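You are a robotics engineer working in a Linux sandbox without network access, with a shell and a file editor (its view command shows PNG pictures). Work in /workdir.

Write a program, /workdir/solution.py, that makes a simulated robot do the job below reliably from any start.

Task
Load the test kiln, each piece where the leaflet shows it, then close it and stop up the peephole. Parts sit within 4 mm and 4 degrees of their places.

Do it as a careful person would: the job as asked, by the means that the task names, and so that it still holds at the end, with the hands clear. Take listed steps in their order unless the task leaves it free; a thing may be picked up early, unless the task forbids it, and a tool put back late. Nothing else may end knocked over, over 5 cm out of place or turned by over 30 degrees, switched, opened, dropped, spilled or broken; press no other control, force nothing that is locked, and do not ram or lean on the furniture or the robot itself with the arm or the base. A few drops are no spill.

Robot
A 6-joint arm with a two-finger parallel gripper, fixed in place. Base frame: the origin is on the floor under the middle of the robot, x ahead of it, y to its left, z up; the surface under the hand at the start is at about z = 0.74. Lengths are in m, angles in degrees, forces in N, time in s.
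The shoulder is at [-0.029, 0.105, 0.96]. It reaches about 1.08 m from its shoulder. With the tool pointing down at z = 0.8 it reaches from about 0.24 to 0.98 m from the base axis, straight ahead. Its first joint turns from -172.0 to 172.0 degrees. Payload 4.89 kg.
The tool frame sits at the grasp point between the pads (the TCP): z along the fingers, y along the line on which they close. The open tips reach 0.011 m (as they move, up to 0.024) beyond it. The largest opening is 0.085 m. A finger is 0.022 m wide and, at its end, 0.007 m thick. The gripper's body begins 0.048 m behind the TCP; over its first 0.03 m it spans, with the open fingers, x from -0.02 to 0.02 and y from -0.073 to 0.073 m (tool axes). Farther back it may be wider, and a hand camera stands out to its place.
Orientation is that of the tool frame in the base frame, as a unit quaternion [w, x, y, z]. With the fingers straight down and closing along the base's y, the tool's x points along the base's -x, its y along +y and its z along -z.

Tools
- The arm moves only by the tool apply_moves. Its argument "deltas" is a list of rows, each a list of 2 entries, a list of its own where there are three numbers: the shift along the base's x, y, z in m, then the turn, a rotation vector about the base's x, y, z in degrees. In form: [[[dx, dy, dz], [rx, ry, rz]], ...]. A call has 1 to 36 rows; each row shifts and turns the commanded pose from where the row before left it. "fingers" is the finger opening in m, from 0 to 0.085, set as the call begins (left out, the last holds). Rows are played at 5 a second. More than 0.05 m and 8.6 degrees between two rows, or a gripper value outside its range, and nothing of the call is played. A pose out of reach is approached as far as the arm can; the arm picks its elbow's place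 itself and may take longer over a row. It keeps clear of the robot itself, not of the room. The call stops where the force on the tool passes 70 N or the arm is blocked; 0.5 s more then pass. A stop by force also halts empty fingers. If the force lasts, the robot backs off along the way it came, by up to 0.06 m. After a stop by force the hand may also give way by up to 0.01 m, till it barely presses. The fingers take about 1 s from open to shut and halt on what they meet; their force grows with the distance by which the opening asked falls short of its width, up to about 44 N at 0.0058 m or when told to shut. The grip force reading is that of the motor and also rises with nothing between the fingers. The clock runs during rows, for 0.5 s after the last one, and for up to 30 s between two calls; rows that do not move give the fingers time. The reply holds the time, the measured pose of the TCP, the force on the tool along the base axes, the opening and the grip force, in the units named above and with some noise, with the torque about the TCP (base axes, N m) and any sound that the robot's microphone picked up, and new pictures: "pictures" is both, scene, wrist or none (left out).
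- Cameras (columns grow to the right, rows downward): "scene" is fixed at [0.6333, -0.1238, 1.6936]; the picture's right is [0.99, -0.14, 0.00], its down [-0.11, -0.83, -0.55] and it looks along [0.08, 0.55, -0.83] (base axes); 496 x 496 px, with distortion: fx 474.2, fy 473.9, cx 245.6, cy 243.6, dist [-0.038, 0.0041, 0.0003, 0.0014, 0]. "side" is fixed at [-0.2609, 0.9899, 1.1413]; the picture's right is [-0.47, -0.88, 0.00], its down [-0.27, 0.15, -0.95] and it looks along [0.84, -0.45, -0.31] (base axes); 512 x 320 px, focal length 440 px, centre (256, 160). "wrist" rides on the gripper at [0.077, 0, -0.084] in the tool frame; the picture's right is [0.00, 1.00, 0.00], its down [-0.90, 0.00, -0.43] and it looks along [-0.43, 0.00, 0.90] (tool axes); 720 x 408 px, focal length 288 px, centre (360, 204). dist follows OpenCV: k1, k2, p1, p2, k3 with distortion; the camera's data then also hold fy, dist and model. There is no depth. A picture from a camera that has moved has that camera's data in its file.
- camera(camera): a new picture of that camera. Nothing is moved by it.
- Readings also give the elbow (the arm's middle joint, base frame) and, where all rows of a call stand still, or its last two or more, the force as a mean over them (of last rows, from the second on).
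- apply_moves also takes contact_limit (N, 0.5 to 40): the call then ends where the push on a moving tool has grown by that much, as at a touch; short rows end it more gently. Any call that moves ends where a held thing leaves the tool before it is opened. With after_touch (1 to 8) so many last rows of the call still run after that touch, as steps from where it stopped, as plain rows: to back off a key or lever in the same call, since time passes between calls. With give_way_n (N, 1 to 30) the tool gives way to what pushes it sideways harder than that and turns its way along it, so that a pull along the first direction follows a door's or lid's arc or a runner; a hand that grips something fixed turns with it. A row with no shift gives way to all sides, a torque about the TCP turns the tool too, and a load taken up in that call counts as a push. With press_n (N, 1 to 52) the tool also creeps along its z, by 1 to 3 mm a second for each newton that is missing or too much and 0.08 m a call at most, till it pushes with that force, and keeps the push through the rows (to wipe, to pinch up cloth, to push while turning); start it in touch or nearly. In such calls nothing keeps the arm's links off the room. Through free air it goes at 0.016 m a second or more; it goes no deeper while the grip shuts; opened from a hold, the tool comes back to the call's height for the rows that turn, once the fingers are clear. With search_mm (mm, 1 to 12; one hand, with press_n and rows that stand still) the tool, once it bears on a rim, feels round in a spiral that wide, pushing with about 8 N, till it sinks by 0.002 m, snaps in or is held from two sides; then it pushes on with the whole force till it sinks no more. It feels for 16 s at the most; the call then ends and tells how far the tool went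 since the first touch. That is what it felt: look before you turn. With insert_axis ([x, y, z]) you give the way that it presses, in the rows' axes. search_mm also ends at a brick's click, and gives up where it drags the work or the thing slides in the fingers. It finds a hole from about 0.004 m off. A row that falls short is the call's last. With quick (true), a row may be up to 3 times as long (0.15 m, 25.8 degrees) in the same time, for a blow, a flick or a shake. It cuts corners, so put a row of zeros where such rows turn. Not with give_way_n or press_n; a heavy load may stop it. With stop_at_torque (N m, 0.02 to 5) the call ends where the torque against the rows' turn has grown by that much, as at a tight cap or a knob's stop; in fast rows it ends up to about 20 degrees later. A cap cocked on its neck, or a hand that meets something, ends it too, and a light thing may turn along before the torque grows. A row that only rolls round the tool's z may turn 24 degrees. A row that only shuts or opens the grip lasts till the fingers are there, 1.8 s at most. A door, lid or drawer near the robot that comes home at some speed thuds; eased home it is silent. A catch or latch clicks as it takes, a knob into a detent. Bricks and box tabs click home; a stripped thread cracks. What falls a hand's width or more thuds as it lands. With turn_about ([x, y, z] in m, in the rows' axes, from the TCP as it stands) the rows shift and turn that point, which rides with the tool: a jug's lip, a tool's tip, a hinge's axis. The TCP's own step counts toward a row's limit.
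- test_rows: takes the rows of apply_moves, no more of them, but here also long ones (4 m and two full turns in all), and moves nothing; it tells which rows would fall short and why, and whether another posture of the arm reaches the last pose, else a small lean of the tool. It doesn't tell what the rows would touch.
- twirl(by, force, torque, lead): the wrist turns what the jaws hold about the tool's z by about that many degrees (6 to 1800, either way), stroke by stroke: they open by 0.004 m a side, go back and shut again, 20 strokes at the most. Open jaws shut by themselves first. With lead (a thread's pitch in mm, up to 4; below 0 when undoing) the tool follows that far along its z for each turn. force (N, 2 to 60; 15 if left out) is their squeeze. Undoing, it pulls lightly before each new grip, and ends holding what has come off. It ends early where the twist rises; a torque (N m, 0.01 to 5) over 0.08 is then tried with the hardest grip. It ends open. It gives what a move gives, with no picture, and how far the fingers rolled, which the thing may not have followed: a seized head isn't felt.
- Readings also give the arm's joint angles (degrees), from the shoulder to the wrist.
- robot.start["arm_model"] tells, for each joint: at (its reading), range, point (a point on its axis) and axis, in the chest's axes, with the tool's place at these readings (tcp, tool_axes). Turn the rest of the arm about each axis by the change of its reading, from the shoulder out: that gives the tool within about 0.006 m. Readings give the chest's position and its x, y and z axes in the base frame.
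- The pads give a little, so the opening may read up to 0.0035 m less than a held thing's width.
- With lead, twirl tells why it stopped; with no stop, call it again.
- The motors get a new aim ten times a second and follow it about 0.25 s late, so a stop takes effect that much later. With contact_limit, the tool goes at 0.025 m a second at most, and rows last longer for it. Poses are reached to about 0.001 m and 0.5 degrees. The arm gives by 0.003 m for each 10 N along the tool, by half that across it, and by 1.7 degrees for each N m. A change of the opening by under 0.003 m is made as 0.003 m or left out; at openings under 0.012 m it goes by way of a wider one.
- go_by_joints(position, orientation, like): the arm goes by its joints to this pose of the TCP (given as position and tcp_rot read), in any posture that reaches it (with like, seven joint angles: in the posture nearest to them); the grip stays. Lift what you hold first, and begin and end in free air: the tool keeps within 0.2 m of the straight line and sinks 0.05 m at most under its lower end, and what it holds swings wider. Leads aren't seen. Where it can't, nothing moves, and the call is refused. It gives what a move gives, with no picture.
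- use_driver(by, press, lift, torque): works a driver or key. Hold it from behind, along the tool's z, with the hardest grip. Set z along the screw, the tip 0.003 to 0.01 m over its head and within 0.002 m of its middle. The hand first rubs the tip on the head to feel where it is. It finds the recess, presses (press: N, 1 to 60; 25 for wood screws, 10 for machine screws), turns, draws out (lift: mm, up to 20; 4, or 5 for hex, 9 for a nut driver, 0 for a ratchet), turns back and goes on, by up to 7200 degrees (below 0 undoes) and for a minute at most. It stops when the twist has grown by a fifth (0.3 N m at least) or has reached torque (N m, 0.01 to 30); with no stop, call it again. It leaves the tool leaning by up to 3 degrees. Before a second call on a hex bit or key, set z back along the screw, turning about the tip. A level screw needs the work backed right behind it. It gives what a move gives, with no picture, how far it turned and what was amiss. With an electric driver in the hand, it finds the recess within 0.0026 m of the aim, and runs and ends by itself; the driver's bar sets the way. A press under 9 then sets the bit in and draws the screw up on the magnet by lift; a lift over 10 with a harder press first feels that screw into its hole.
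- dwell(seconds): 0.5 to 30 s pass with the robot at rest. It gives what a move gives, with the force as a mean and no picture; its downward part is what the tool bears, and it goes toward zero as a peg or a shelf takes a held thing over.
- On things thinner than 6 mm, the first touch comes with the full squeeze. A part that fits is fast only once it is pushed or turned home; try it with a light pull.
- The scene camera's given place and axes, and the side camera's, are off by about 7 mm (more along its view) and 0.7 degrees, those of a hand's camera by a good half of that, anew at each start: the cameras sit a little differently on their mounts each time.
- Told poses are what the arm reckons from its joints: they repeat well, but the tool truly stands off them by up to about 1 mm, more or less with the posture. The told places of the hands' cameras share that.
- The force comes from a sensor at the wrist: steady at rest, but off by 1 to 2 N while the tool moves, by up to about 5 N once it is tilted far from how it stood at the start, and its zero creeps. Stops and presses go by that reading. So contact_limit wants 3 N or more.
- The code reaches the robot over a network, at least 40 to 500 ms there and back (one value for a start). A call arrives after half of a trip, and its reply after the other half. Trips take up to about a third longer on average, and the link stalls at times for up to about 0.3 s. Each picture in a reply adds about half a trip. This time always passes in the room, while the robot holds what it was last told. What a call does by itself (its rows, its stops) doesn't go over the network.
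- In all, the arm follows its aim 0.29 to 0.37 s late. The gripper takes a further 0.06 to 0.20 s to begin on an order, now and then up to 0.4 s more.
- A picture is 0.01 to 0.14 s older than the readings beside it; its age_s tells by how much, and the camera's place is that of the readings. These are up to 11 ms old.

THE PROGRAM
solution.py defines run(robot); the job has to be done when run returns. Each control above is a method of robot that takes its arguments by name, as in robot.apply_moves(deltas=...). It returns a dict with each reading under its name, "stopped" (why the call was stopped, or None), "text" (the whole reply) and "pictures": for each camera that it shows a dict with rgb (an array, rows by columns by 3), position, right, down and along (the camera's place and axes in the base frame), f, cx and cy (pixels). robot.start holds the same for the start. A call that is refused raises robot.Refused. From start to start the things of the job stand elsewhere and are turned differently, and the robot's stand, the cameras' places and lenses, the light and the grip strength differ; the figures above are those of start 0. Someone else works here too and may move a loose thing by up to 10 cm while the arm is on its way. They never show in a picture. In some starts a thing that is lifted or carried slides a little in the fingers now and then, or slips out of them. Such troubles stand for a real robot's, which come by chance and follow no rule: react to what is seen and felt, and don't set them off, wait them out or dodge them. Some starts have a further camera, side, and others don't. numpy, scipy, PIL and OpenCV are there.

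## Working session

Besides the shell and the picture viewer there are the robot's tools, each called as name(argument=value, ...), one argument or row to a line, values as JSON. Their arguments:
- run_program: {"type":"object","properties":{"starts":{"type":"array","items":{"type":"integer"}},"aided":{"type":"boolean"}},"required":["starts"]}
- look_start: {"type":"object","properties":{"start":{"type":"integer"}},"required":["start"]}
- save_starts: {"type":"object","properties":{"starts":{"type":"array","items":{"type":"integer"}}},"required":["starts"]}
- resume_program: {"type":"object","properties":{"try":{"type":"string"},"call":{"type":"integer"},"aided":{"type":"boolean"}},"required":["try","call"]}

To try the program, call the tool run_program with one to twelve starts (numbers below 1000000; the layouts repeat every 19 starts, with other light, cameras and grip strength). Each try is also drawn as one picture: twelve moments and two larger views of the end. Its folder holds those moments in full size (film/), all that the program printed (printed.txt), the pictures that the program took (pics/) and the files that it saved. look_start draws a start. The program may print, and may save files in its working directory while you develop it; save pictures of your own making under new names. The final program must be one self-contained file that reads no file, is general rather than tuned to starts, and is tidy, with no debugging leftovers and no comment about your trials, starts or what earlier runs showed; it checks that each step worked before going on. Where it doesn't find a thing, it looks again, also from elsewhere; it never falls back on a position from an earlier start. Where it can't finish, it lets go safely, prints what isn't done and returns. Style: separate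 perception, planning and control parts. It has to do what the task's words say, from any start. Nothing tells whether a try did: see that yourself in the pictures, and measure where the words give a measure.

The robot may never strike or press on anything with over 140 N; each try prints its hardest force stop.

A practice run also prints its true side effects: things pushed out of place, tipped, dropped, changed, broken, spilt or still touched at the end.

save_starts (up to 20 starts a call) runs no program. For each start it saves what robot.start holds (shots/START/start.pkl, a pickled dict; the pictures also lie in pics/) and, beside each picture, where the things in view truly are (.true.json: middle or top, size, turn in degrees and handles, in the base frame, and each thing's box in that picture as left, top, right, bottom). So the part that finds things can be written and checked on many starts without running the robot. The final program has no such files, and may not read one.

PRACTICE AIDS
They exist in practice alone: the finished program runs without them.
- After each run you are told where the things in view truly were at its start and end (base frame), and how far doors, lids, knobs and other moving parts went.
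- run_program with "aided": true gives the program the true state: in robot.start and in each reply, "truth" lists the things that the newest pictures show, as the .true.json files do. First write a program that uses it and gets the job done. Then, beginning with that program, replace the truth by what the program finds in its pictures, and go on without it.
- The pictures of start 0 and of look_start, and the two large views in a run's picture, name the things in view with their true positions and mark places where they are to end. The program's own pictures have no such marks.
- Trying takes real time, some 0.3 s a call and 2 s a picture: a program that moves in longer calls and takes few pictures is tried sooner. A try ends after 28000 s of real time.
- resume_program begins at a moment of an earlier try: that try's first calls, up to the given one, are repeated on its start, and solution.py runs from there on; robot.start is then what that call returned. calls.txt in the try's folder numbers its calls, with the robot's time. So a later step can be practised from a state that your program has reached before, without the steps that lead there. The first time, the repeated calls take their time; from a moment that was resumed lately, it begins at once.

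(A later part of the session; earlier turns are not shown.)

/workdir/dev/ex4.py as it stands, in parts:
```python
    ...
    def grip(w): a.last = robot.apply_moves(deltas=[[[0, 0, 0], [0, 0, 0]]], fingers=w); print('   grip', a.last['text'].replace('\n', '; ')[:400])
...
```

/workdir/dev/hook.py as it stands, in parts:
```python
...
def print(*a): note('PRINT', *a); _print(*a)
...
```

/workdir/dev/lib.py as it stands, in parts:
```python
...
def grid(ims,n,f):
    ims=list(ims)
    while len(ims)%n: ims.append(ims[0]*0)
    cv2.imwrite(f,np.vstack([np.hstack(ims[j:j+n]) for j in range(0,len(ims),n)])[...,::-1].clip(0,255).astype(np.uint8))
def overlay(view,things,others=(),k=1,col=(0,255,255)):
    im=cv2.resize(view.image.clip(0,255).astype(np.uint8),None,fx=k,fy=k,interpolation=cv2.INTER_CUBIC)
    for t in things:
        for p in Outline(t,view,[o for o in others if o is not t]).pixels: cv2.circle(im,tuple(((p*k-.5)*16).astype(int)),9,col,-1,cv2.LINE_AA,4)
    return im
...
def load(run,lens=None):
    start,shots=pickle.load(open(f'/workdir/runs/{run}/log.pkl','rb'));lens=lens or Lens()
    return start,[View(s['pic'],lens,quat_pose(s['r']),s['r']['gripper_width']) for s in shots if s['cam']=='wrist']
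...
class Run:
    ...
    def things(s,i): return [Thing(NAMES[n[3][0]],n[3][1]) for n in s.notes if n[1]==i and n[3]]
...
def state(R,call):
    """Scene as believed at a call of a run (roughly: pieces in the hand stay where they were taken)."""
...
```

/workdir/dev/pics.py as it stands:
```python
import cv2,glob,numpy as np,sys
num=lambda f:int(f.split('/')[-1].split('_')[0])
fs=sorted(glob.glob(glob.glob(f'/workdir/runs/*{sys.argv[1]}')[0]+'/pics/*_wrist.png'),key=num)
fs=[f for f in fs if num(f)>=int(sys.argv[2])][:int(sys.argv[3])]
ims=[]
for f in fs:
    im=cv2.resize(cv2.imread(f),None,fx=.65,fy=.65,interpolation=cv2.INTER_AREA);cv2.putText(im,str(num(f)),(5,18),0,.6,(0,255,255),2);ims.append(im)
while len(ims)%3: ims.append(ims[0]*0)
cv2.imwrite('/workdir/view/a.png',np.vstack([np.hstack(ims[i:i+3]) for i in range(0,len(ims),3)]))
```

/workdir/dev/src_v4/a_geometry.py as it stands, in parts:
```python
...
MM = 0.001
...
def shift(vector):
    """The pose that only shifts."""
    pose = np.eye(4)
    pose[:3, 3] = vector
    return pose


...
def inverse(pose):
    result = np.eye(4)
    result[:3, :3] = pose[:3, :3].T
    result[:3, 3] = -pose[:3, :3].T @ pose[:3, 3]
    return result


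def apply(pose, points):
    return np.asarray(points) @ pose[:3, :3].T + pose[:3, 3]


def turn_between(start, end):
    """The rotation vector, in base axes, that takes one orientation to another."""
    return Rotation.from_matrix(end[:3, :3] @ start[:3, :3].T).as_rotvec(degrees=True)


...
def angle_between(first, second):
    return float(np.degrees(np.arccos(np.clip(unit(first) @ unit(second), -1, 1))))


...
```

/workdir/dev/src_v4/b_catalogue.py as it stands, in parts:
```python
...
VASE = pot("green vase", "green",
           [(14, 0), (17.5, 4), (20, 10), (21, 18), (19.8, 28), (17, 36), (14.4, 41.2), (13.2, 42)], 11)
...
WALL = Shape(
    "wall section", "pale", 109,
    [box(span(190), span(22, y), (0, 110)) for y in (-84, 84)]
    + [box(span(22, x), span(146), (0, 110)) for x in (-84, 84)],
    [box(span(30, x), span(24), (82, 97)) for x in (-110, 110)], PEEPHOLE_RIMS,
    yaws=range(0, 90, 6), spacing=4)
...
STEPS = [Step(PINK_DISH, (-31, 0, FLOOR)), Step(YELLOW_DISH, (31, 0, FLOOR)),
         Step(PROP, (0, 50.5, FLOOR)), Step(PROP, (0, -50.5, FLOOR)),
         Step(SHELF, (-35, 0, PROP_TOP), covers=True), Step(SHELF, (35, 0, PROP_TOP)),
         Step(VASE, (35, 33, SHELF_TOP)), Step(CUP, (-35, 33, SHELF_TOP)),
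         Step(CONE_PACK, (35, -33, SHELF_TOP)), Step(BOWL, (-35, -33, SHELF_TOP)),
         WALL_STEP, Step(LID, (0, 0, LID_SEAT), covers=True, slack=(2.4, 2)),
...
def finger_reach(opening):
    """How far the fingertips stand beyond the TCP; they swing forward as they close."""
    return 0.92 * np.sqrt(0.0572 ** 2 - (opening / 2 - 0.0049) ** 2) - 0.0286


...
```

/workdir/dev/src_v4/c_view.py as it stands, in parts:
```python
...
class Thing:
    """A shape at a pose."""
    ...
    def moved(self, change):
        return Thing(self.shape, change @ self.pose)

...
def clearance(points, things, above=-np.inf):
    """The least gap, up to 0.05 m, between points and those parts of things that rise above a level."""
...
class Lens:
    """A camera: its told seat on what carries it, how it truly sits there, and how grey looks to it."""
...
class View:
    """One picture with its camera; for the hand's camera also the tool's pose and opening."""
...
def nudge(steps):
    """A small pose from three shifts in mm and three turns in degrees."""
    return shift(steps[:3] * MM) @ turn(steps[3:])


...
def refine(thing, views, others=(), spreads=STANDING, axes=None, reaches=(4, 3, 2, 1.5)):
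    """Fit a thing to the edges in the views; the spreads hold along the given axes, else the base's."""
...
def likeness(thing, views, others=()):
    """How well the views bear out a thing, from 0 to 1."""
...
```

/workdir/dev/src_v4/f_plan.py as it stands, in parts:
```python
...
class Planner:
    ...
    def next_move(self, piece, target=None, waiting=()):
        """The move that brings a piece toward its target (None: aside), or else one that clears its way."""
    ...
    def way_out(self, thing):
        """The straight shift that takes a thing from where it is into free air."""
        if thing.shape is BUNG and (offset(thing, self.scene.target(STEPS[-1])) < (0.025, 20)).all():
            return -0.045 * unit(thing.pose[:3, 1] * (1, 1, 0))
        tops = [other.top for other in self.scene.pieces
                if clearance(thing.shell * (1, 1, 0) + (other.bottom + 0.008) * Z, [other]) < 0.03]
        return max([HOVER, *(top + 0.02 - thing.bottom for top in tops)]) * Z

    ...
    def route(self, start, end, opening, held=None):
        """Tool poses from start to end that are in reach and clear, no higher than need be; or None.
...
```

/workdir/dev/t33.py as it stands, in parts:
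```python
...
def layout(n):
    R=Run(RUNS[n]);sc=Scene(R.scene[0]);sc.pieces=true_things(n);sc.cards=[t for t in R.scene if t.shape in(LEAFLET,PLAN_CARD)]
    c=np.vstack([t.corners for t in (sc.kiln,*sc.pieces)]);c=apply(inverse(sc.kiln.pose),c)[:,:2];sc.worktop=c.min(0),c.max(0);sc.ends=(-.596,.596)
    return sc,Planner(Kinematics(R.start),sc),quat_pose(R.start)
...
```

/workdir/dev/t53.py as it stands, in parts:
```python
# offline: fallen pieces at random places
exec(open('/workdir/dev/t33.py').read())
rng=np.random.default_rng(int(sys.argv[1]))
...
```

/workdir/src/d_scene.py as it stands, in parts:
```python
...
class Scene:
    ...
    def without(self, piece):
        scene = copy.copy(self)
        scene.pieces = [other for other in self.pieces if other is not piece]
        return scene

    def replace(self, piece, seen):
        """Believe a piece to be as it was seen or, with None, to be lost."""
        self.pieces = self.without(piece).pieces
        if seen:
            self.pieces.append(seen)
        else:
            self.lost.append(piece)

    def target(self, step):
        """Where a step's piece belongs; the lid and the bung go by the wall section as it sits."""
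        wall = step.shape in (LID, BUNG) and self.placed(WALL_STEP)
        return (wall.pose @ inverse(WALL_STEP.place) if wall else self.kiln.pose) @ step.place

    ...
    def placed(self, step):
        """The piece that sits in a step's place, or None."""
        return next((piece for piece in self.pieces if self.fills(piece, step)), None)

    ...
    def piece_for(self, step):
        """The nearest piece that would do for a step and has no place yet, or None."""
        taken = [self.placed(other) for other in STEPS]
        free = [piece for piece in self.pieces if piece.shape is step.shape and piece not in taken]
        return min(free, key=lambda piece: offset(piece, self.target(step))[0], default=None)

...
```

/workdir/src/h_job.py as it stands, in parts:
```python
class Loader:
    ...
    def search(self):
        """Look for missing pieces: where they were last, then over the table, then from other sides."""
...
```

```bash
cd /workdir && cut -c1-110 runs/039_start264/notes.txt | head -40; python dev/pics.py 039_start264 1 12
```

```text
hold wall section 0.17 0.36 [ 6.5 -0.1  5.3] [ 0.   3.5 -0.1] SLID
doubt? green vase 1 0.03 [0. 0.]
hold wall section 0.29 0.41 [ 0.6 -1.4  9.9] [ 2.9 -1.9 -0.4] SLID
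touch 0.8 [-0.9, -1.0, -4.5] 22.8 [ 0.3 -0.   0.8]
sight wall section 0.82 [0.0034 0.1524]
doubt? purple bowl 4 0.78 [0. 0.]
doubt? cone pack 4 0.66 [0.0023 0.1712]
doubt? blue cup 4 0.76 [0.0013 0.0001]
doubt? green vase 4 0.06 [0. 0.]
doubt? shelf 4 0.61 [0. 0.]
doubt? shelf 4 0.77 [0.001  0.3948]
doubt? prop 4 0.77 [0. 0.]
doubt? prop 2 0.73 [0. 0.]
doubt? yellow dish 1 0.53 [0. 0.]
doubt? pink dish 1 0.82 [0.0013 0.    ]
sight cone pack 0.82 [0.0014 0.3335]
sight green vase 0.3 [0.0213 0.0001]
move green vase 1.6 0.0 [ 27.  47.  66. 113.  90.  -0.] 
sight green vase 0.86 [0.0034 0.0002]
grip 41.2 19.9 [-1.3, -0.4, 0.9] [ 0.3  0.5 -0.6]
hold green vase 0.5 0.82 [ 1.3 -0.1 -1.8] [-0.3  0.1  0. ] 
hold green vase 0.29 0.81 [0.1 0.1 2.4] [ 0.2 -0.1  0. ] SLID
doubt? shelf 1 0.65 [0.0007 0.3695]
doubt? blue cup 1 0.95 [0.0014 0.    ]
doubt? cone pack 1 0.71 [0. 0.]
doubt? purple bowl 1 1.02 [0.0004 0.    ]
touch -0.2 [-1.1, 0.7, 1.1] 41.2 [ 0.5  0.3 -0.2]
sight green vase 0.86 [0.0039 0.0019]
move green vase 1.6 0.0 [ 28.  48.  63. 111.  90.  35.] 
sight green vase 0.85 [0.0002 0.0001]
grip 41.6 21.5 [-0.8, 0.0, 0.7] [-0.1 -0.7 -0.1]
hold green vase 0.63 0.8 [ 0.8 -0.  -1.2] [-0.1  0.   0. ] 
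hold green vase 0.83 0.83
doubt? shelf 1 0.65 [0.0007 0.1877]
doubt? blue cup 1 0.91 [0.0013 0.    ]
doubt? cone pack 1 0.55 [0. 0.]
doubt? purple bowl 1 0.93 [0. 0.]
touch 0.2 [-0.9, -0.1, 1.8] 41.6 [0.  0.  0.2]
sight green vase 0.85 [0.0003 0.0018]
placed green vase [0.3 0. ]
```

View /workdir/view/a.png

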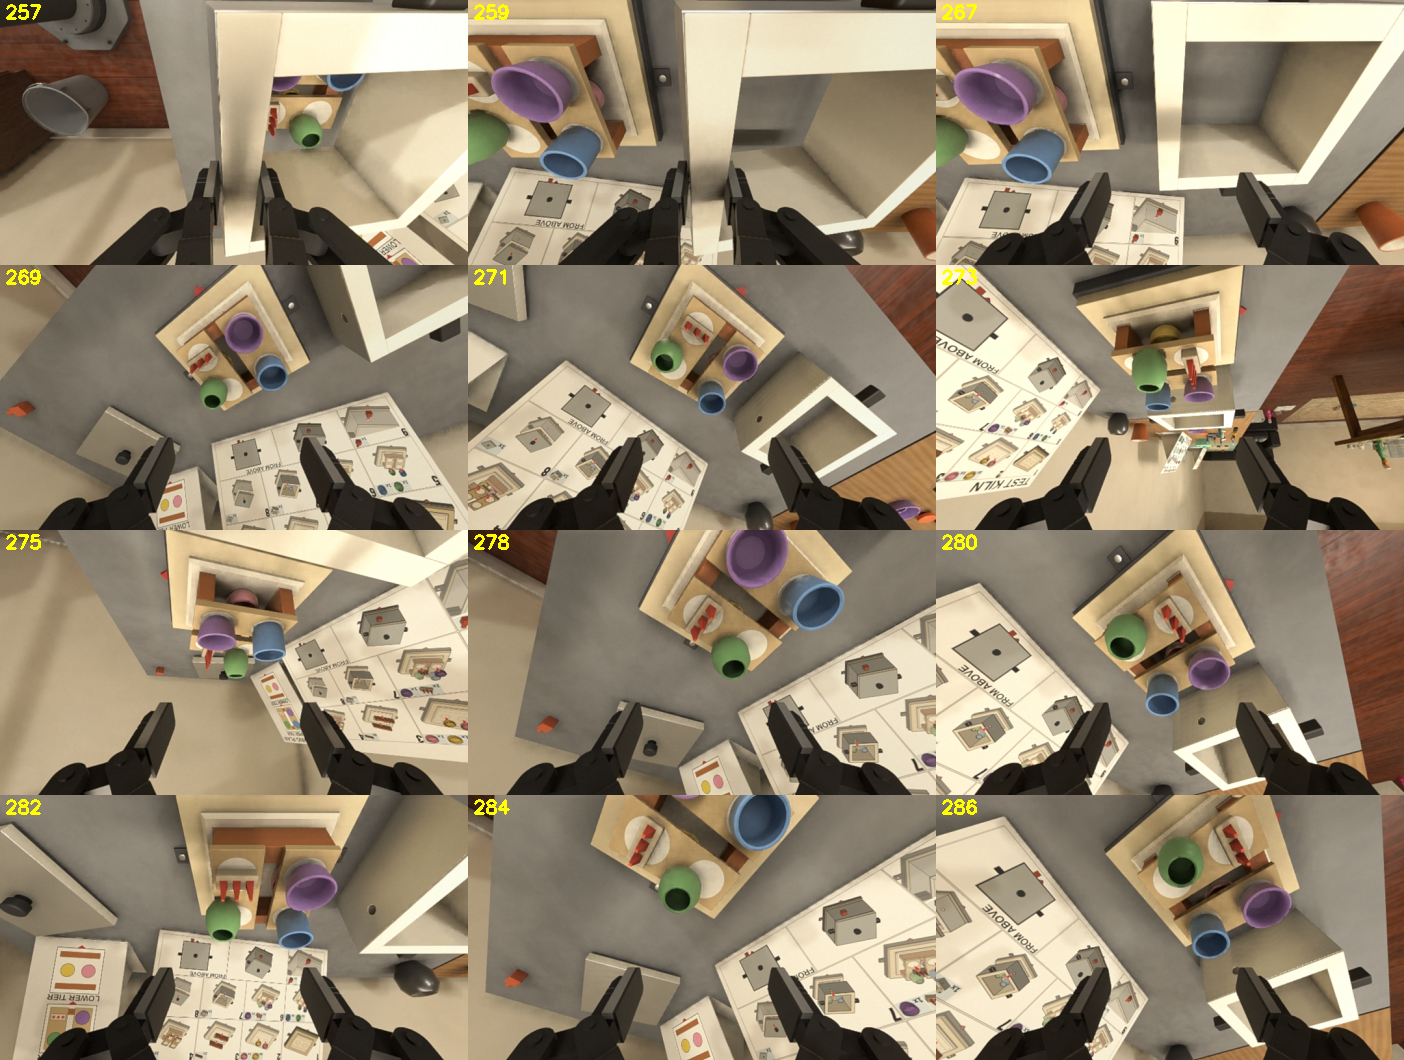

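```bash
cd /workdir && grep -H "hold wall.*SLID" runs/0[23]*/notes.txt | sed 's/runs.//; s/.notes.txt//' | python -c "
import sys,re
for l in sys.stdin:
    n=[float(x) for x in re.findall(r'-?\d+\.?\d*',l.split('section')[1])]
    if max(map(abs,n[2:5]))>2.5 or max(map(abs,n[5:8]))>1.5: print(l.strip())" | head -40
cat > dev/t63.py <<'E'
exec(open('/workdir/dev/lib.py').read())
R=Run('038_start264')
def view(run,k):
    j=json.load(open(f'/workdir/runs/{run}/pics/{k}_wrist.json'));j=j.get('camera',j)
    pic={**j,'rgb':cv2.imread(f'/workdir/runs/{run}/pics/{k}_wrist.png')[...,::-1]}
    tool=Lens(pic).seat@inverse(R.lens.seat);return View(pic,R.lens,tool,.022)
print(open('/workdir/runs/037_start264/pics/255_wrist.json').read()[:600])
E
python dev/t63.py | head -30
```

```text
023_start41:227 p61 hold wall section 0.21 0.73 [ 0.3 -0.5  4.1] [ 0.6 -0.3 -0.1] SLID
025_start41:227 p61 hold wall section 0.19 0.83 [ 0.  -0.7  8.4] [ 0.9 -0.   0. ] SLID
026_start13:262 p69 hold wall section 0.21 0.56 [ 2.5 -2.2  2.6] [ 1.8  1.1 -0.5] SLID
031_start215:217 p59 hold wall section 0.23 0.74 [-0.  -0.4  5.2] [0.8 0.1 0.1] SLID
031_start220:604 p175 hold wall section 0.18 0.75 [0.3 0.3 8. ] [-0.9  0.   0. ] SLID
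035_start229:236 p64 hold wall section 0.18 0.75 [-0.5  0.5  4.6] [-0.8  0.3 -0. ] SLID
035_start238:231 p64 hold wall section 0.09 0.73 [ 0.3  0.2 16. ] [-0.8  0.4 -0.2] SLID
035_start239:226 p64 hold wall section 0.19 0.68 [0.3 0.4 8.3] [-0.9  0.5 -0.1] SLID
035_start240:253 p69 hold wall section 0.24 0.54 [2.1 2.7 9. ] [-1.7  1.5 -0. ] SLID
036_start241:240 p68 hold wall section 0.13 0.6 [ 0.2 -0.2  6.1] [ 0.2  0.2 -0. ] SLID
036_start243:248 p67 hold wall section 0.29 0.76 [-0.1 -0.4  3.7] [ 0.7 -0.   0.1] SLID
036_start244:213 p59 hold wall section 0.23 0.71 [ 3.7 -0.7  5.6] [ 0.5  4.2 -0.4] SLID
036_start245:219 p60 hold wall section 0.12 0.77 [ 2.  -0.7  8.4] [ 1.   0.  -0.3] SLID
036_start246:233 p66 hold wall section 0.07 0.65 [0.2 0.6 8.6] [-1.1  0.2  0. ] SLID
036_start247:241 p66 hold wall section 0.31 0.49 [-2.1 -0.3  2.6] [-0.4 -0.1 -0.5] SLID
039_start264:hold wall section 0.17 0.36 [ 6.5 -0.1  5.3] [ 0.   3.5 -0.1] SLID
039_start264:hold wall section 0.29 0.41 [ 0.6 -1.4  9.9] [ 2.9 -1.9 -0.4] SLID
{"position": [0.5192, 0.493, 1.0608], "right": [0.7059, 0.7084, 0.0004], "down": [0.5751, -0.5733, 0.5836], "along": [0.4137, -0.4118, -0.812], "f": 287.6, "cx": 360.0, "cy": 204.0, "age_s": 0.129}
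```

```bash
cd /workdir && cat > dev/t63.py <<'E'
exec(open('/workdir/dev/lib.py').read())
R=Run('038_start264')
def view(run,k):
    j=json.load(open(f'/workdir/runs/{run}/pics/{k}_wrist.json'))
    pic={**j,'rgb':cv2.imread(f'/workdir/runs/{run}/pics/{k}_wrist.png')[...,::-1]}
    tool=Lens(pic).seat@inverse(R.lens.seat);return View(pic,R.lens,tool,.022)
seen=R.things(58)[0].moved(inverse(R.view(58).tool));sc,pl,held=state(R,213);sc=sc.without(held)
vase=[p for p in sc.pieces if p.shape is VASE][0]
rng=np.random.default_rng(0);ims=[]
for run,k in (('037_start264',252),('037_start264',255),('037_start264',263),('039_start264',259)):
    v=view(run,k);b=seen.moved(v.tool);best=[]
    for i in range(40):
        g=Thing(WALL,v.tool@nudge(rng.normal(size=6)*[5,.5,7,2,3,.5]*(i>0)+[0,0,6*(i>0),0,0,0])@inverse(v.tool)@b.pose)
        f=refine(g,[v],(),np.array([8,2,8,4,8,2]),v.tool,reaches=(12,8,6,4,3,2,1.5));best.append((likeness(f,[v]),f))
    best.sort(key=lambda e:-e[0])
    for s,f in best[:2]:
        t=f.moved(inverse(v.tool))
        print(k,round(s,2),((t.middle-seen.middle)/MM).round(1),turn_between(seen.pose,t.pose).round(1),'bottom corners over vase top',np.sort(apply(f.pose,MM*np.array([(x,y,0) for x in(-95,95) for y in(-95,95)]))[:,2]-vase.top).round(4))
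    ims.append(overlay(v,[best[0][1]]))
grid(ims,2,'/workdir/view/a.png')
E
python dev/t63.py | head -30
```

```text
252 0.72 [ 1.   0.1 -1.5] [-0.3 -0.3 -0.1] bottom corners over vase top [-0.1319 -0.1313 -0.131  -0.1304]
252 0.72 [ 1.1  0.  -0.9] [-0.2 -0.2 -0.1] bottom corners over vase top [-0.1325 -0.1321 -0.1315 -0.1312]
255 0.43 [ 5.5 -0.3 14.4] [1.8 0.8 0.1] bottom corners over vase top [0.0004 0.0037 0.006  0.0093]
255 0.4 [6.2 3.  9.4] [-1.6  0.9  0.8] bottom corners over vase top [0.0049 0.0083 0.0108 0.0142]
263 0.82 [ 5.2 -0.8 14.5] [ 1.   2.8 -0.2] bottom corners over vase top [0.0079 0.0085 0.0107 0.0112]
263 0.82 [ 5.2 -0.8 14.5] [ 1.   2.8 -0.2] bottom corners over vase top [0.0079 0.0085 0.0107 0.0112]
259 0.52 [-1.1 -2.7 21.2] [ 4.5  1.2 -0.5] bottom corners over vase top [-0.0854 -0.0787 -0.0705 -0.0638]
259 0.49 [-0.3  6.3  2.7] [-5.1 -2.4  0.8] bottom corners over vase top [-0.0743 -0.0575 -0.0558 -0.0389]
```

View /workdir/view/a.png

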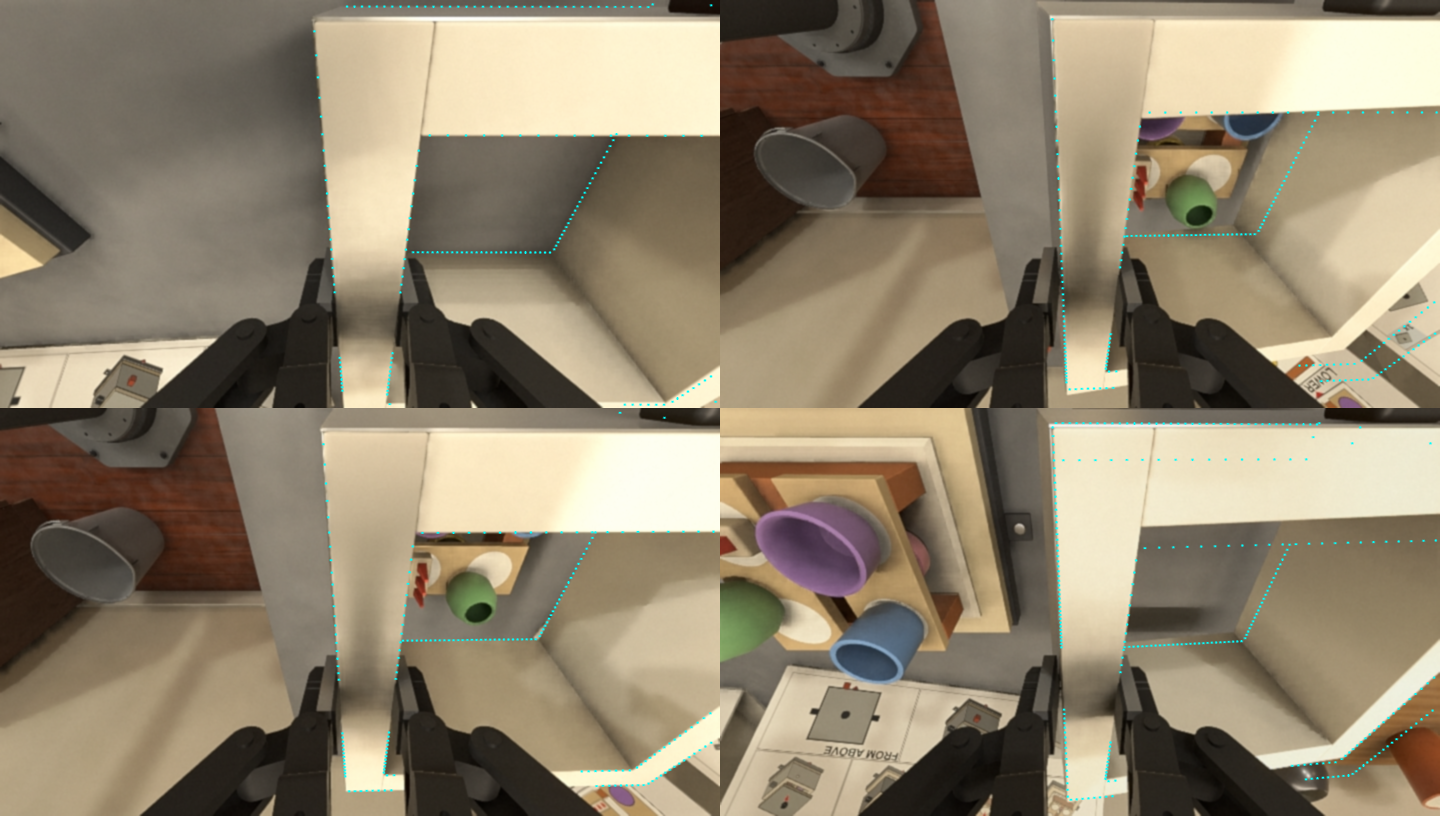

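```bash
cd /workdir; cat runs/0[23]*/notes.txt | grep "hold .*SLID" | python -c "
import sys,re,collections,numpy as np
g=collections.defaultdict(list)
for l in sys.stdin:
    m=re.search(r'hold ([a-z ]+) (.*)',l);n=[float(x) for x in re.findall(r'-?\d+\.?\d*',m[2])]
    if np.linalg.norm(n[2:5])>3 or max(map(abs,n[5:8]))>2: g[m[1]].append(n)
for k,v in g.items():
    v=np.array(v);print(k,len(v),'z',np.sort(v[:,4])[-6:],'x',np.sort(abs(v[:,2]))[-3:],'turn',np.sort(abs(v[:,5:8]).max(1))[-4:],'low',np.sort(v[:,1])[:3])"; python dev/slips.py 15 2>&1 | head -30 | cut -c1-160; sed -n 40,93p src/e_arm.py
```

```text
pink dish 9 z [-3.2 -2.8 -0.6 -0.5 -0.2 -0.2] x [0.4 0.5 1.8] turn [2.1 2.2 2.2 2.4] low [0.77 0.78 0.79]
shelf 13 z [4.4 4.5 4.7 4.8 4.8 5.4] x [1.3 1.4 1.9] turn [1.8 2.6 4.6 7.4] low [0.71 0.75 0.79]
wall section 17 z [ 8.4  8.4  8.6  9.   9.9 16. ] x [2.5 3.7 6.5] turn [1.8 2.9 3.5 4.2] low [0.36 0.41 0.49]
bung 22 z [2.3 2.7 3.1 3.9 5.  5.5] x [5.2 5.3 7.5] turn [ 6.9  7.4 11.4 12.4] low [0.64 0.66 0.68]
blue cup 3 z [-0.7 -0.3  7. ] x [0.2 1.1 1.1] turn [1.4 2.2 2.8] low [0.8  0.81 0.85]
purple bowl 3 z [-1.4  0.2  0.4] x [0.  0.2 0.7] turn [ 2.2 10.  15. ] low [0.74 0.77 0.79]
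green vase 1 z [-3.1] x [2.2] turn [1.4] low [0.7]
cone pack 12 z [1.5 2.2 2.3 2.5 3.  3.8] x [0.9 1.1 1.4] turn [4.7 5.7 5.7 8.3] low [0.64 0.65 0.66]
prop 17 z [4.9 5.1 5.2 5.4 5.9 6.3] x [1.6 2.9 6. ] turn [ 3.3  5.6  8.4 10.2] low [0.77 0.88 0.88]
yellow dish 4 z [-4.4 -3.3  0.3  0.7] x [0.3 0.6 0.7] turn [ 0.2  1.9  2.2 15. ] low [0.76 0.76 0.78]
lid 2 z [2.8 3.3] x [0.1 8.5] turn [2.4 2.9] low [0.75 0.78]
016_start23 wall calls since grip 2 row 6: of 6 dt 2.7 from [-348.   -8.  101.] at [-348.   -9.  168.] F 17.0 ['found wall section 0.78 [-0.341  0.075  0.055] 0
016_start24 cone calls since grip 3 row 6: of 15 dt 5.0 from [ 187. -132.   25.] at [ 163. -113.  184.] F 19.4 ['found cone pack 0.79 [ 0.197 -0.133  0.018] 0']
023_start41 lid calls since grip 2 row 6: of 6 dt 2.7 from [366.  46.  54.] at [366.  46. 118.] F 16.3 ['found lid 0.75 [0.367 0.048 0.026] 0']
023_start41 lid calls since grip 2 row 6: of 6 dt 2.8 from [366.  46.  54.] at [366.  46. 120.] F 19.8 ['found lid 0.84 [0.366 0.048 0.025] 0']
027_start103 shelf calls since grip 2 row 6: of 6 dt 3.2 from [-275.  -94.   24.] at [-275.  -94.   94.] F 23.1 ['found shelf 0.88 [-0.275 -0.091  0.004] 0']
027_start104 prop calls since grip 2 row 5: of 6 dt 3.2 from [-368. -142.   40.] at [-368. -142.   96.] F 21.7 ['found prop 0.91 [-0.368 -0.143  0.019] 0']
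027_start111 shelf calls since grip 2 row 6: of 6 dt 2.8 from [-265. -104.   24.] at [-266. -104.   94.] F 39.0 ['found shelf 0.89 [-0.266 -0.106  0.004] 0']
027_start111 lid calls since grip 2 row 6: of 6 dt 2.8 from [327.  48.  53.] at [327.  48. 122.] F 39.0 ['found lid 0.89 [0.329 0.051 0.025] 0']
029_start201 prop calls since grip 2 row 6: of 6 dt 2.6 from [-150.    0.   39.] at [-150.   -0.  106.] F 23.9 ['found prop 0.92 [-0.152 -0.     0.019] 0']
029_start202 prop calls since grip 2 row 6: of 6 dt 3.1 from [-448.  -82.   40.] at [-448.  -82.  108.] F 24.5 ['found prop 0.9 [-0.45  -0.084  0.019] 0']
029_start205 shelf calls since grip 3 row 11: of 11 dt 6.1 from [-176. -115.   23.] at [-35.   0. 173.] F 36.9 ['found shelf 0.76 [-0.143 -0.004  0.004] 0']
029_start205 shelf calls since grip 2 row 6: of 6 dt 3.3 from [-300. -100.   22.] at [-300. -100.   92.] F 37.5 ['found shelf 0.85 [-0.298 -0.098  0.004] 0']
029_start205 shelf calls since grip 2 row 6: of 6 dt 3.4 from [-300. -100.   22.] at [-300. -100.   92.] F 29.9 ['found shelf 0.54 [ 0.368 -0.057  0.029] 0']
031_start205 prop calls since grip 2 row 6: of 6 dt 3.0 from [-375. -173.   40.] at [-375. -172.  110.] F 33.3 ['found prop 0.87 [-0.37  -0.16   0.019] 0']
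031_start213 prop calls since grip 2 row 6: of 6 dt 2.7 from [-360.  -88.   40.] at [-360.  -88.  106.] F 20.0 ['found prop 0.9 [-0.359 -0.084  0.019] 0']
031_start213 prop calls since grip 3 row 6: of 28 dt 4.7 from [-403. -163.   41.] at [-361. -173.  160.] F 19.4 ['found prop 0.52 [-0.025  0.007  0.1  ] 0']
031_start220 shelf calls since grip 2 row 6: of 6 dt 3.0 from [ -69. -156.   22.] at [ -69. -156.   92.] F 32.0 ['found shelf 0.88 [-0.071 -0.157  0.004] 0']
031_start220 shelf calls since grip 3 row 6: of 16 dt 4.8 from [-350. -100.   23.] at [-305.  -73.  173.] F 31.9 ['found shelf 0.9 [-0.336 -0.092  0.004] 0']
031_start220 shelf calls since grip 3 row 5: of 16 dt 4.7 from [-336.  -92.   23.] at [-317.  -82.  173.] F 32.2 ['found shelf 0.92 [-0.336 -0.094  0.004] 0']
031_start220 shelf calls since grip 2 row 6: of 6 dt 3.0 from [-499. -100.   23.] at [-499. -100.   92.] F 32.8 ['found shelf 0.91 [-0.5   -0.101  0.004] 0']
031_start220 shelf calls since grip 3 row 23: of 24 dt 8.2 from [-499. -100.   22.] at [ 11.   5. 174.] F 32.4 ['found shelf 0.8 [-0.014  0.012  0.094] 0']
032_start221 prop calls since grip 2 row 5: of 6 dt 2.4 from [-449.  -81.   39.] at [-448.  -81.  102.] F 24.0 ['found prop 0.9 [-0.448 -0.082  0.019] 0']
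032_start221 prop calls since grip 2 row 6: of 6 dt 2.8 from [-413. -180.   26.] at [-413. -181.   96.] F 22.6 ['found prop 0.79 [-0.465 -0.173  0.009] 90']
033_start226 prop calls since grip 3 row 5: of 17 dt 5.9 from [-294.  -40.   28.] at [-301.  -50.  152.] F 23.3 ['found prop 0.75 [-0.299 -0.032  0.009] 90']
035_start234 lid calls since grip 2 row 6: of 6 dt 2.7 from [430.  48.  54.] at [430.  48. 124.] F 37.1 ['found lid 0.91 [0.432 0.049 0.026] 0']
035_start237 shelf calls since grip 2 row 6: of 6 dt 3.0 from [  46. -163.   23.] at [  45. -163.   92.] F 24.3 ['found shelf 0.89 [ 0.044 -0.165  0.004] 0']
035_start240 prop calls since grip 3 row 5: of 29 dt 5.1 from [-496. -193.   40.] at [-469. -172.  180.] F 23.7 ['found prop 0.81 [-0.511 -0.215  0.009] 90']
104 runs
        inside = (angles > self.limits[:, 0]) & (angles < self.limits[:, 1])
        return angles if inside.all() else None

    def reaches(self, pose, spare=6 * MM):
        """Whether the pose is in reach with some stretch and some roll to spare."""
        angles = self.joints(pose, spare)
        return angles is not None and abs(angles[5]) < self.limits[5, 1] - 1000 * spare

    def forearm(self, pose):
        """Points over the forearm and the housing at its end, which stands out to the right of the hand."""
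        pan, lift, elbow = self.joints(pose, -5 * MM)[:3]
        return apply(shift(self.hub) @ turn(pan * Z) @ turn(lift * Y) @ shift(self.upper * Z)
                     @ turn(elbow * Y) @ shift(self.fore * Z), FOREARM)

    def flight(self, start, end, level, tuck):
        """Tool poses that go round the arm's base, no lower than a level; None if one is out of reach.

        They stay `tuck` nearer than the farther end, and turn the way that spares the last joint.
        """
        first, last = self.joints(start, -5 * MM), self.joints(end, -5 * MM)
        spin = (last[0] - last[5]) - (first[0] - first[5])
        spin += wrap(bearing(end[:, 1]) - bearing(start[:, 1]) - spin)
        unspun = turn(-spin * Z) @ end
        places = []
        for pose, angles in ((start, first), (end, last)):
            out = pose[:2, 3] - self.hub[:2]
            places.append(np.array([length(out), angles[0] + wrap(bearing(out) - angles[0]), pose[2, 3]]))
        farthest = max(places[0][0], places[1][0]) - tuck
        aloft = [(min(radius, farthest), pan, max(z, level)) for radius, pan, z in places]
        corners = np.array([(*places[0], 0), (*aloft[0], 0), (*aloft[1], 1), (*places[1], 1)])
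        poses = [start]
        for a, b in itertools.pairwise(corners):
            count = int(np.ceil(length((b - a) * (1, np.radians(a[0]), 1, np.radians(spin) / 8)) / 0.02))
            for radius, pan, z, share in np.linspace(a, b, count + 1)[1:]:
                pose = turn(spin * share * Z) @ blend(start, unspun, share)
                pose[:3, 3] = apply(turn(pan * Z), (radius, 0, z)) + self.hub * (1, 1, 0)
                if self.joints(pose, 2 * MM) is None:
                    return None
                poses.append(pose)
        return poses


def hand_pose(place, heading, lean=0.0):
    """Fingers down and the camera facing the heading; a lean tips the fingers that way too."""
    return shift(place) @ turn(heading * Z) @ turn((180 - lean) * Y)


def viewpoint(target, heading, lean, distance):
    """The tool pose whose camera shows the target in the part of the picture free of fingers."""
    pose = hand_pose((0, 0, 0), heading, lean)
    sight = apply(turn(14 * Y), CAMERA_ALONG)
    return shift(target - apply(pose, CAMERA_AT + distance * sight)) @ pose
```

```bash
cd /workdir && python - <<'E' | head -20
import glob,re,collections,numpy as np
g=collections.defaultdict(list)
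for f in glob.glob('runs/03[1-8]*/notes.txt'):
    L=open(f).read().splitlines()
    for a,b in zip(L,L[1:]):
        m=re.search(r'hold ([a-z ]+) (-?[\d.]+) (-?[\d.]+)',a)
        if m and ' touch' in b: g[m[1]].append(float(m[3]))
for k,v in g.items(): print(k,len(v),np.sort(v)[:8],np.median(v))
E
cat dev/t33.py; sed -n 1,70p src/b_catalogue.py
```

```text
pink dish 49 [0.61 0.66 0.68 0.69 0.69 0.7  0.7  0.7 ] 0.75
yellow dish 48 [0.63 0.67 0.68 0.68 0.69 0.7  0.7  0.71] 0.745
prop 103 [0.76 0.77 0.78 0.79 0.8  0.8  0.8  0.8 ] 0.87
shelf 93 [0.65 0.71 0.72 0.73 0.73 0.73 0.74 0.74] 0.83
green vase 52 [0.57 0.59 0.74 0.75 0.76 0.76 0.76 0.76] 0.8
blue cup 47 [0.73 0.73 0.75 0.77 0.77 0.77 0.77 0.77] 0.81
cone pack 45 [0.61 0.62 0.63 0.63 0.64 0.64 0.64 0.65] 0.7
purple bowl 47 [0.56 0.63 0.66 0.66 0.66 0.66 0.66 0.66] 0.71
wall section 41 [0.48 0.49 0.49 0.53 0.53 0.54 0.6  0.61] 0.71
lid 35 [0.61 0.63 0.64 0.66 0.67 0.67 0.68 0.69] 0.74
bung 44 [0.62 0.66 0.66 0.67 0.68 0.7  0.7  0.7 ] 0.77
# offline planner on the surveyed scene of each layout
exec(open('/workdir/dev/lib.py').read())
RUNS={}
for d in sorted(glob.glob('/workdir/runs/01[56]_start*')+glob.glob('/workdir/runs/023_start*')): RUNS[int(d.split('start')[1])%19]=d.split('/')[-1]
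def layout(n):
    R=Run(RUNS[n]);sc=Scene(R.scene[0]);sc.pieces=true_things(n);sc.cards=[t for t in R.scene if t.shape in(LEAFLET,PLAN_CARD)]
    c=np.vstack([t.corners for t in (sc.kiln,*sc.pieces)]);c=apply(inverse(sc.kiln.pose),c)[:,:2];sc.worktop=c.min(0),c.max(0);sc.ends=(-.596,.596)
    return sc,Planner(Kinematics(R.start),sc),quat_pose(R.start)
def step(sc,P,st,here):
    out=''
    for i in range(10):
        if sc.placed(st): return out,here
        t1=time.time();m=P.next_move(sc.piece_for(st),sc.target(st))
        if m is None: return out+' NONE',None
        t=m.piece;Q=P.without(t);held=Thing(t.shape,inverse(m.grip.tool));e=Thing(t.shape,m.target)
        a,b=shift(Q.way_out(t))@m.pick,shift(Q.way_out(e))@m.target@m.grip.tool
        r0=P.route(here,a,m.grip.width+PICK_ROOM);r=Q.route(a,b,m.grip.width,held);here=b
        if r0 is None or r is None: return out+' NOROUTE',None
        def right(p,h): return apply(inverse(sc.kiln.pose),np.vstack([hand_at(p,m.grip.width+PICK_ROOM,h),P.kinematics.forearm(p)]))[:,0].max()-.596
        o=max(max(right(p,None) for p in r0),max(right(p,held) for p in r))
        if m.cost>6 or i or o>-.01 or t.shape is not st.shape: out+=' %sc%.1f g%.1f%s(%.0fs)'%('' if t.shape is st.shape else '['+t.shape.name+']',m.cost,m.grip.cost,' o%.0f'%(o/MM) if o>-.01 else '',time.time()-t1)
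        sc.replace(t,e)
    return out+' LOOP',None
def play(sc,P,here):
    out=''
    while here is not None and (st:=sc.next_step()):
        o,here=step(sc,P,st,here)
        if o: out+=' | '+st.shape.name[:4]+o
    return out
if __name__=='__main__' and sys.argv[0].endswith('t33.py'):
  for n in map(int,sys.argv[1:]):
    t0=time.time();o=play(*layout(n));print(n,round(time.time()-t0),o,flush=True)
# ======================================================================================
# Catalogue: the shapes of the things and of the hand, and what the leaflet asks for
# ======================================================================================

TABLE_Z = 0.74
BODY_EDGE, PAINT_EDGE, PEN_LINE, ROUND_LIP = range(4)  # a round lip shows only where it hides the inside


# Hue, its tolerance and the span of saturation, with the table's grey taken as neutral.
HUES = {"pink": (349, 14, 0.18, 0.58), "red": (7, 13, 0.3, 1), "orange": (14, 8, 0.35, 1),
        "brown": (25, 8, 0.35, 1), "yellow": (49, 13, 0.38, 1), "green": (115, 35, 0.15, 1),
        "blue": (216, 22, 0.2, 1), "purple": (274, 26, 0.15, 1)}


class Shape:
    """A kind of thing, standing on z = 0 of its own frame.

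    It is known by its `tinted` solids, which have the `colour`; their section at `level` (mm) is
    sought at the `yaws`. `markings` are (closed outline, face normal, kind of edge), `bulk` is a
    coarse stand-in for all solids, `symmetry` the least turn about z that changes nothing (0: round).
    """

    def __init__(self, name, colour, level, tinted, plain=(), markings=(), bulk=(), symmetry=360,
                 yaws=None, spacing=3):
        self.name, self.colour, self.level, self.symmetry = name, colour, level * MM, symmetry
        self.yaws = yaws or range(0, symmetry or 1, 10)
        self.tinted = [Solid(corners) for corners in tinted]
        self.solids = self.tinted + [Solid(corners) for corners in plain]
        self.bulk = [Solid(corners) for corners in bulk] or self.solids
        self.corners = np.vstack([solid.corners for solid in self.bulk])
        self.height = self.corners[:, 2].max()
        self.middle = (self.corners.min(axis=0) + self.corners.max(axis=0)) / 2
        self.radius = np.linalg.norm(self.corners[:, :2], axis=1).max()
        self.edges = self._sample_edges(markings, spacing * MM)
        self.skin = self._sample_skin(2 * spacing * MM)
        shells = [solid.surface(3 * spacing * MM)[0] for solid in self.bulk]
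        self.shell = np.vstack(shells)
        self.core = np.vstack([shell + share * (shell.mean(axis=0) - shell)
                               for shell in shells for share in (0.3, 0.7)])

    def _exposed(self, points, solid):
        others = [other.distance(points) for other in self.solids if other is not solid]
        return np.min(others, axis=0) > 0.3 * MM if others else np.ones(len(points), bool)

    def _sample_edges(self, markings, spacing):
        """Rows of point, direction, the two face normals and the kind of edge."""
        def rows(start, end, first, second, kind):
            return [(*point, *unit(end - start), *first, *second, kind)
                    for point in along_segment(start, end, spacing)]

        found = []
        for solid in self.solids:
            own = np.array([row for edge in solid.edges() for row in rows(*edge, BODY_EDGE)])
            found.append(own[self._exposed(own[:, :3], solid)])
        for outline, normal, kind in markings:
            for start, end in zip(outline, np.roll(outline, -1, axis=0)):
                second = np.cross(normal, unit(end - start)) if kind == ROUND_LIP else normal
                found.append(np.array(rows(start, end, normal, second, kind)))
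        return np.vstack(found)

    def _sample_skin(self, spacing):
        """Rows of point and normal, well inside the faces that show the colour."""
        found = []
        for solid in self.tinted:
            points, normals = solid.surface(spacing)
            points += 0.1 * (solid.corners.mean(axis=0) - points) * (1 - np.abs(normals))
            found.append(np.c_[points, normals][self._exposed(points, solid)])
        skin = np.vstack(found)
        return skin[skin[:, 5] > 0.3] if self.colour in ("pale", "buff") else skin
```

```bash
cd /workdir && export OMP_NUM_THREADS=1 OPENBLAS_NUM_THREADS=1 && cat > dev/t64.py <<'E'
exec(open('/workdir/dev/t33.py').read().split("if __name__")[0])
for n in map(int,sys.argv[1:]):
    sc,P,here=layout(n);out=''
    for st in STEPS[:10]: sc.replace(sc.piece_for(st),Thing(st.shape,sc.target(st)))
    for st in STEPS[10:12]:
      while not sc.placed(st):
        t0=time.time();m=P.next_move(sc.piece_for(st),sc.target(st))
        if not m: out+=' NONE';break
        t=m.piece;Q=P.without(t);held=Thing(t.shape,inverse(m.grip.tool));e=Thing(t.shape,m.target)
        a,b=shift(Q.way_out(t))@m.pick,shift(Q.way_out(e))@m.target@m.grip.tool;r=Q.route(a,b,m.grip.width,held)
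        tip=apply(m.grip.tool,finger_reach(m.grip.width)*Z)/MM
        low=min(clearance(apply(p,held.shell)-.02*Z,Q.scene.things) for p in r)
        out+=' | %s c%.1f lean %.0f tips %s top %.0f sagged gap %.0f (%.0fs)'%(t.shape.name[:4],m.cost,angle_between(m.grip.tool[:3,2],-Z),tip.round(),(max(apply(p,held.shell)[:,2].min() for p in r)-sc.level)/MM,low/MM,time.time()-t0)
        sc.replace(t,e)
    print(n,out,flush=True)
E
python dev/t64.py 0 1 2 3 4 5 6 7 8 9 > /tmp/a.txt 2>&1 & python dev/t64.py 10 11 12 13 14 15 16 17 18 > /tmp/b.txt 2>&1; wait; cat /tmp/a.txt /tmp/b.txt | head -30 | cut -c1-230
```

```text
0  | wall c8.7 lean 40 tips [ 12. -84.  81.] top 160 sagged gap 8 (5s) | lid c0.8 lean 10 tips [ 1.  2. 31.] top 208 sagged gap 15 (1s)
1  | wall c2.1 lean 0 tips [ -0. -84.  77.] top 160 sagged gap 8 (1s) | lid c1.6 lean 20 tips [ 2.  4. 32.] top 208 sagged gap 16 (1s)
2  | wall c11.2 lean 20 tips [ 84. -39.  78.] top 160 sagged gap 8 (1s) | lid c1.6 lean 20 tips [ 1.  4. 32.] top 208 sagged gap 11 (1s)
3  | wall c12.4 lean 30 tips [ 9. 84. 79.] top 120 sagged gap 50 (8s) | wall c1.9 lean 10 tips [  3. -84.  77.] top 160 sagged gap 8 (2s) | lid c0.8 lean 10 tips [ 1.  2. 31.] top 208 sagged gap 11 (1s)
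4  | wall c2.1 lean 0 tips [ -0. -84.  77.] top 160 sagged gap 8 (1s) | lid c2.8 lean 30 tips [ 3.  5. 34.] top 208 sagged gap 12 (1s)
5  | wall c2.6 lean 20 tips [ 6. 84. 78.] top 200 sagged gap 17 (2s) | lid c0.6 lean 0 tips [ 0.  0. 31.] top 208 sagged gap 15 (2s)
6  | wall c2.1 lean 0 tips [ -0. -84.  77.] top 160 sagged gap 8 (1s) | lid c0.8 lean 10 tips [ 1.  2. 31.] top 208 sagged gap 13 (1s)
7  | wall c1.9 lean 0 tips [ 0. 84. 77.] top 200 sagged gap 17 (2s) | lid c0.6 lean 0 tips [ 0.  0. 31.] top 208 sagged gap 14 (3s)
8  | wall c11.7 lean 30 tips [-9. 84. 79.] top 120 sagged gap 50 (6s) | wall c1.7 lean 0 tips [  0. -84.  77.] top 160 sagged gap 8 (2s) | lid c0.8 lean 10 tips [ 1.  2. 31.] top 208 sagged gap 9 (1s)
9  | wall c6.9 lean 30 tips [  9. -84.  79.] top 160 sagged gap 8 (1s) | lid c0.8 lean 10 tips [ 1.  2. 31.] top 208 sagged gap 9 (1s)
10  | wall c2.0 lean 0 tips [ 0. 84. 77.] top 200 sagged gap 17 (2s) | lid c0.5 lean 0 tips [ 0.  0. 31.] top 208 sagged gap 15 (2s)
11  | wall c1.8 lean 0 tips [ 0. 84. 77.] top 160 sagged gap 8 (2s) | lid c0.6 lean 0 tips [ 0.  0. 31.] top 208 sagged gap 15 (2s)
12  | wall c2.1 lean 0 tips [  0. -84.  77.] top 160 sagged gap 8 (2s) | lid c0.6 lean 0 tips [ 0.  0. 31.] top 208 sagged gap 15 (2s)
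13  | wall c2.1 lean 0 tips [  0. -84.  77.] top 160 sagged gap 8 (2s) | lid c0.8 lean 10 tips [ 1.  2. 31.] top 208 sagged gap 9 (1s)
14  | wall c2.0 lean 0 tips [  0. -84.  77.] top 160 sagged gap 8 (1s) | lid c0.6 lean 0 tips [ 0.  0. 31.] top 208 sagged gap 9 (2s)
15  | wall c2.1 lean 0 tips [  0. -84.  77.] top 160 sagged gap 8 (1s) | lid c1.6 lean 20 tips [ 2.  4. 32.] top 208 sagged gap 15 (1s)
16  | wall c11.2 lean 20 tips [ 84. -39.  78.] top 160 sagged gap 8 (1s) | lid c1.5 lean 20 tips [ 2.  4. 32.] top 208 sagged gap 16 (1s)
17  | wall c1.8 lean 10 tips [  3. -84.  77.] top 160 sagged gap 8 (1s) | lid c0.8 lean 10 tips [ 1.  2. 31.] top 208 sagged gap 9 (1s)
18  | wall c2.0 lean 0 tips [ -0. -84.  77.] top 160 sagged gap 8 (2s) | lid c0.6 lean 0 tips [ 0.  0. 31.] top 208 sagged gap 18 (2s)
```

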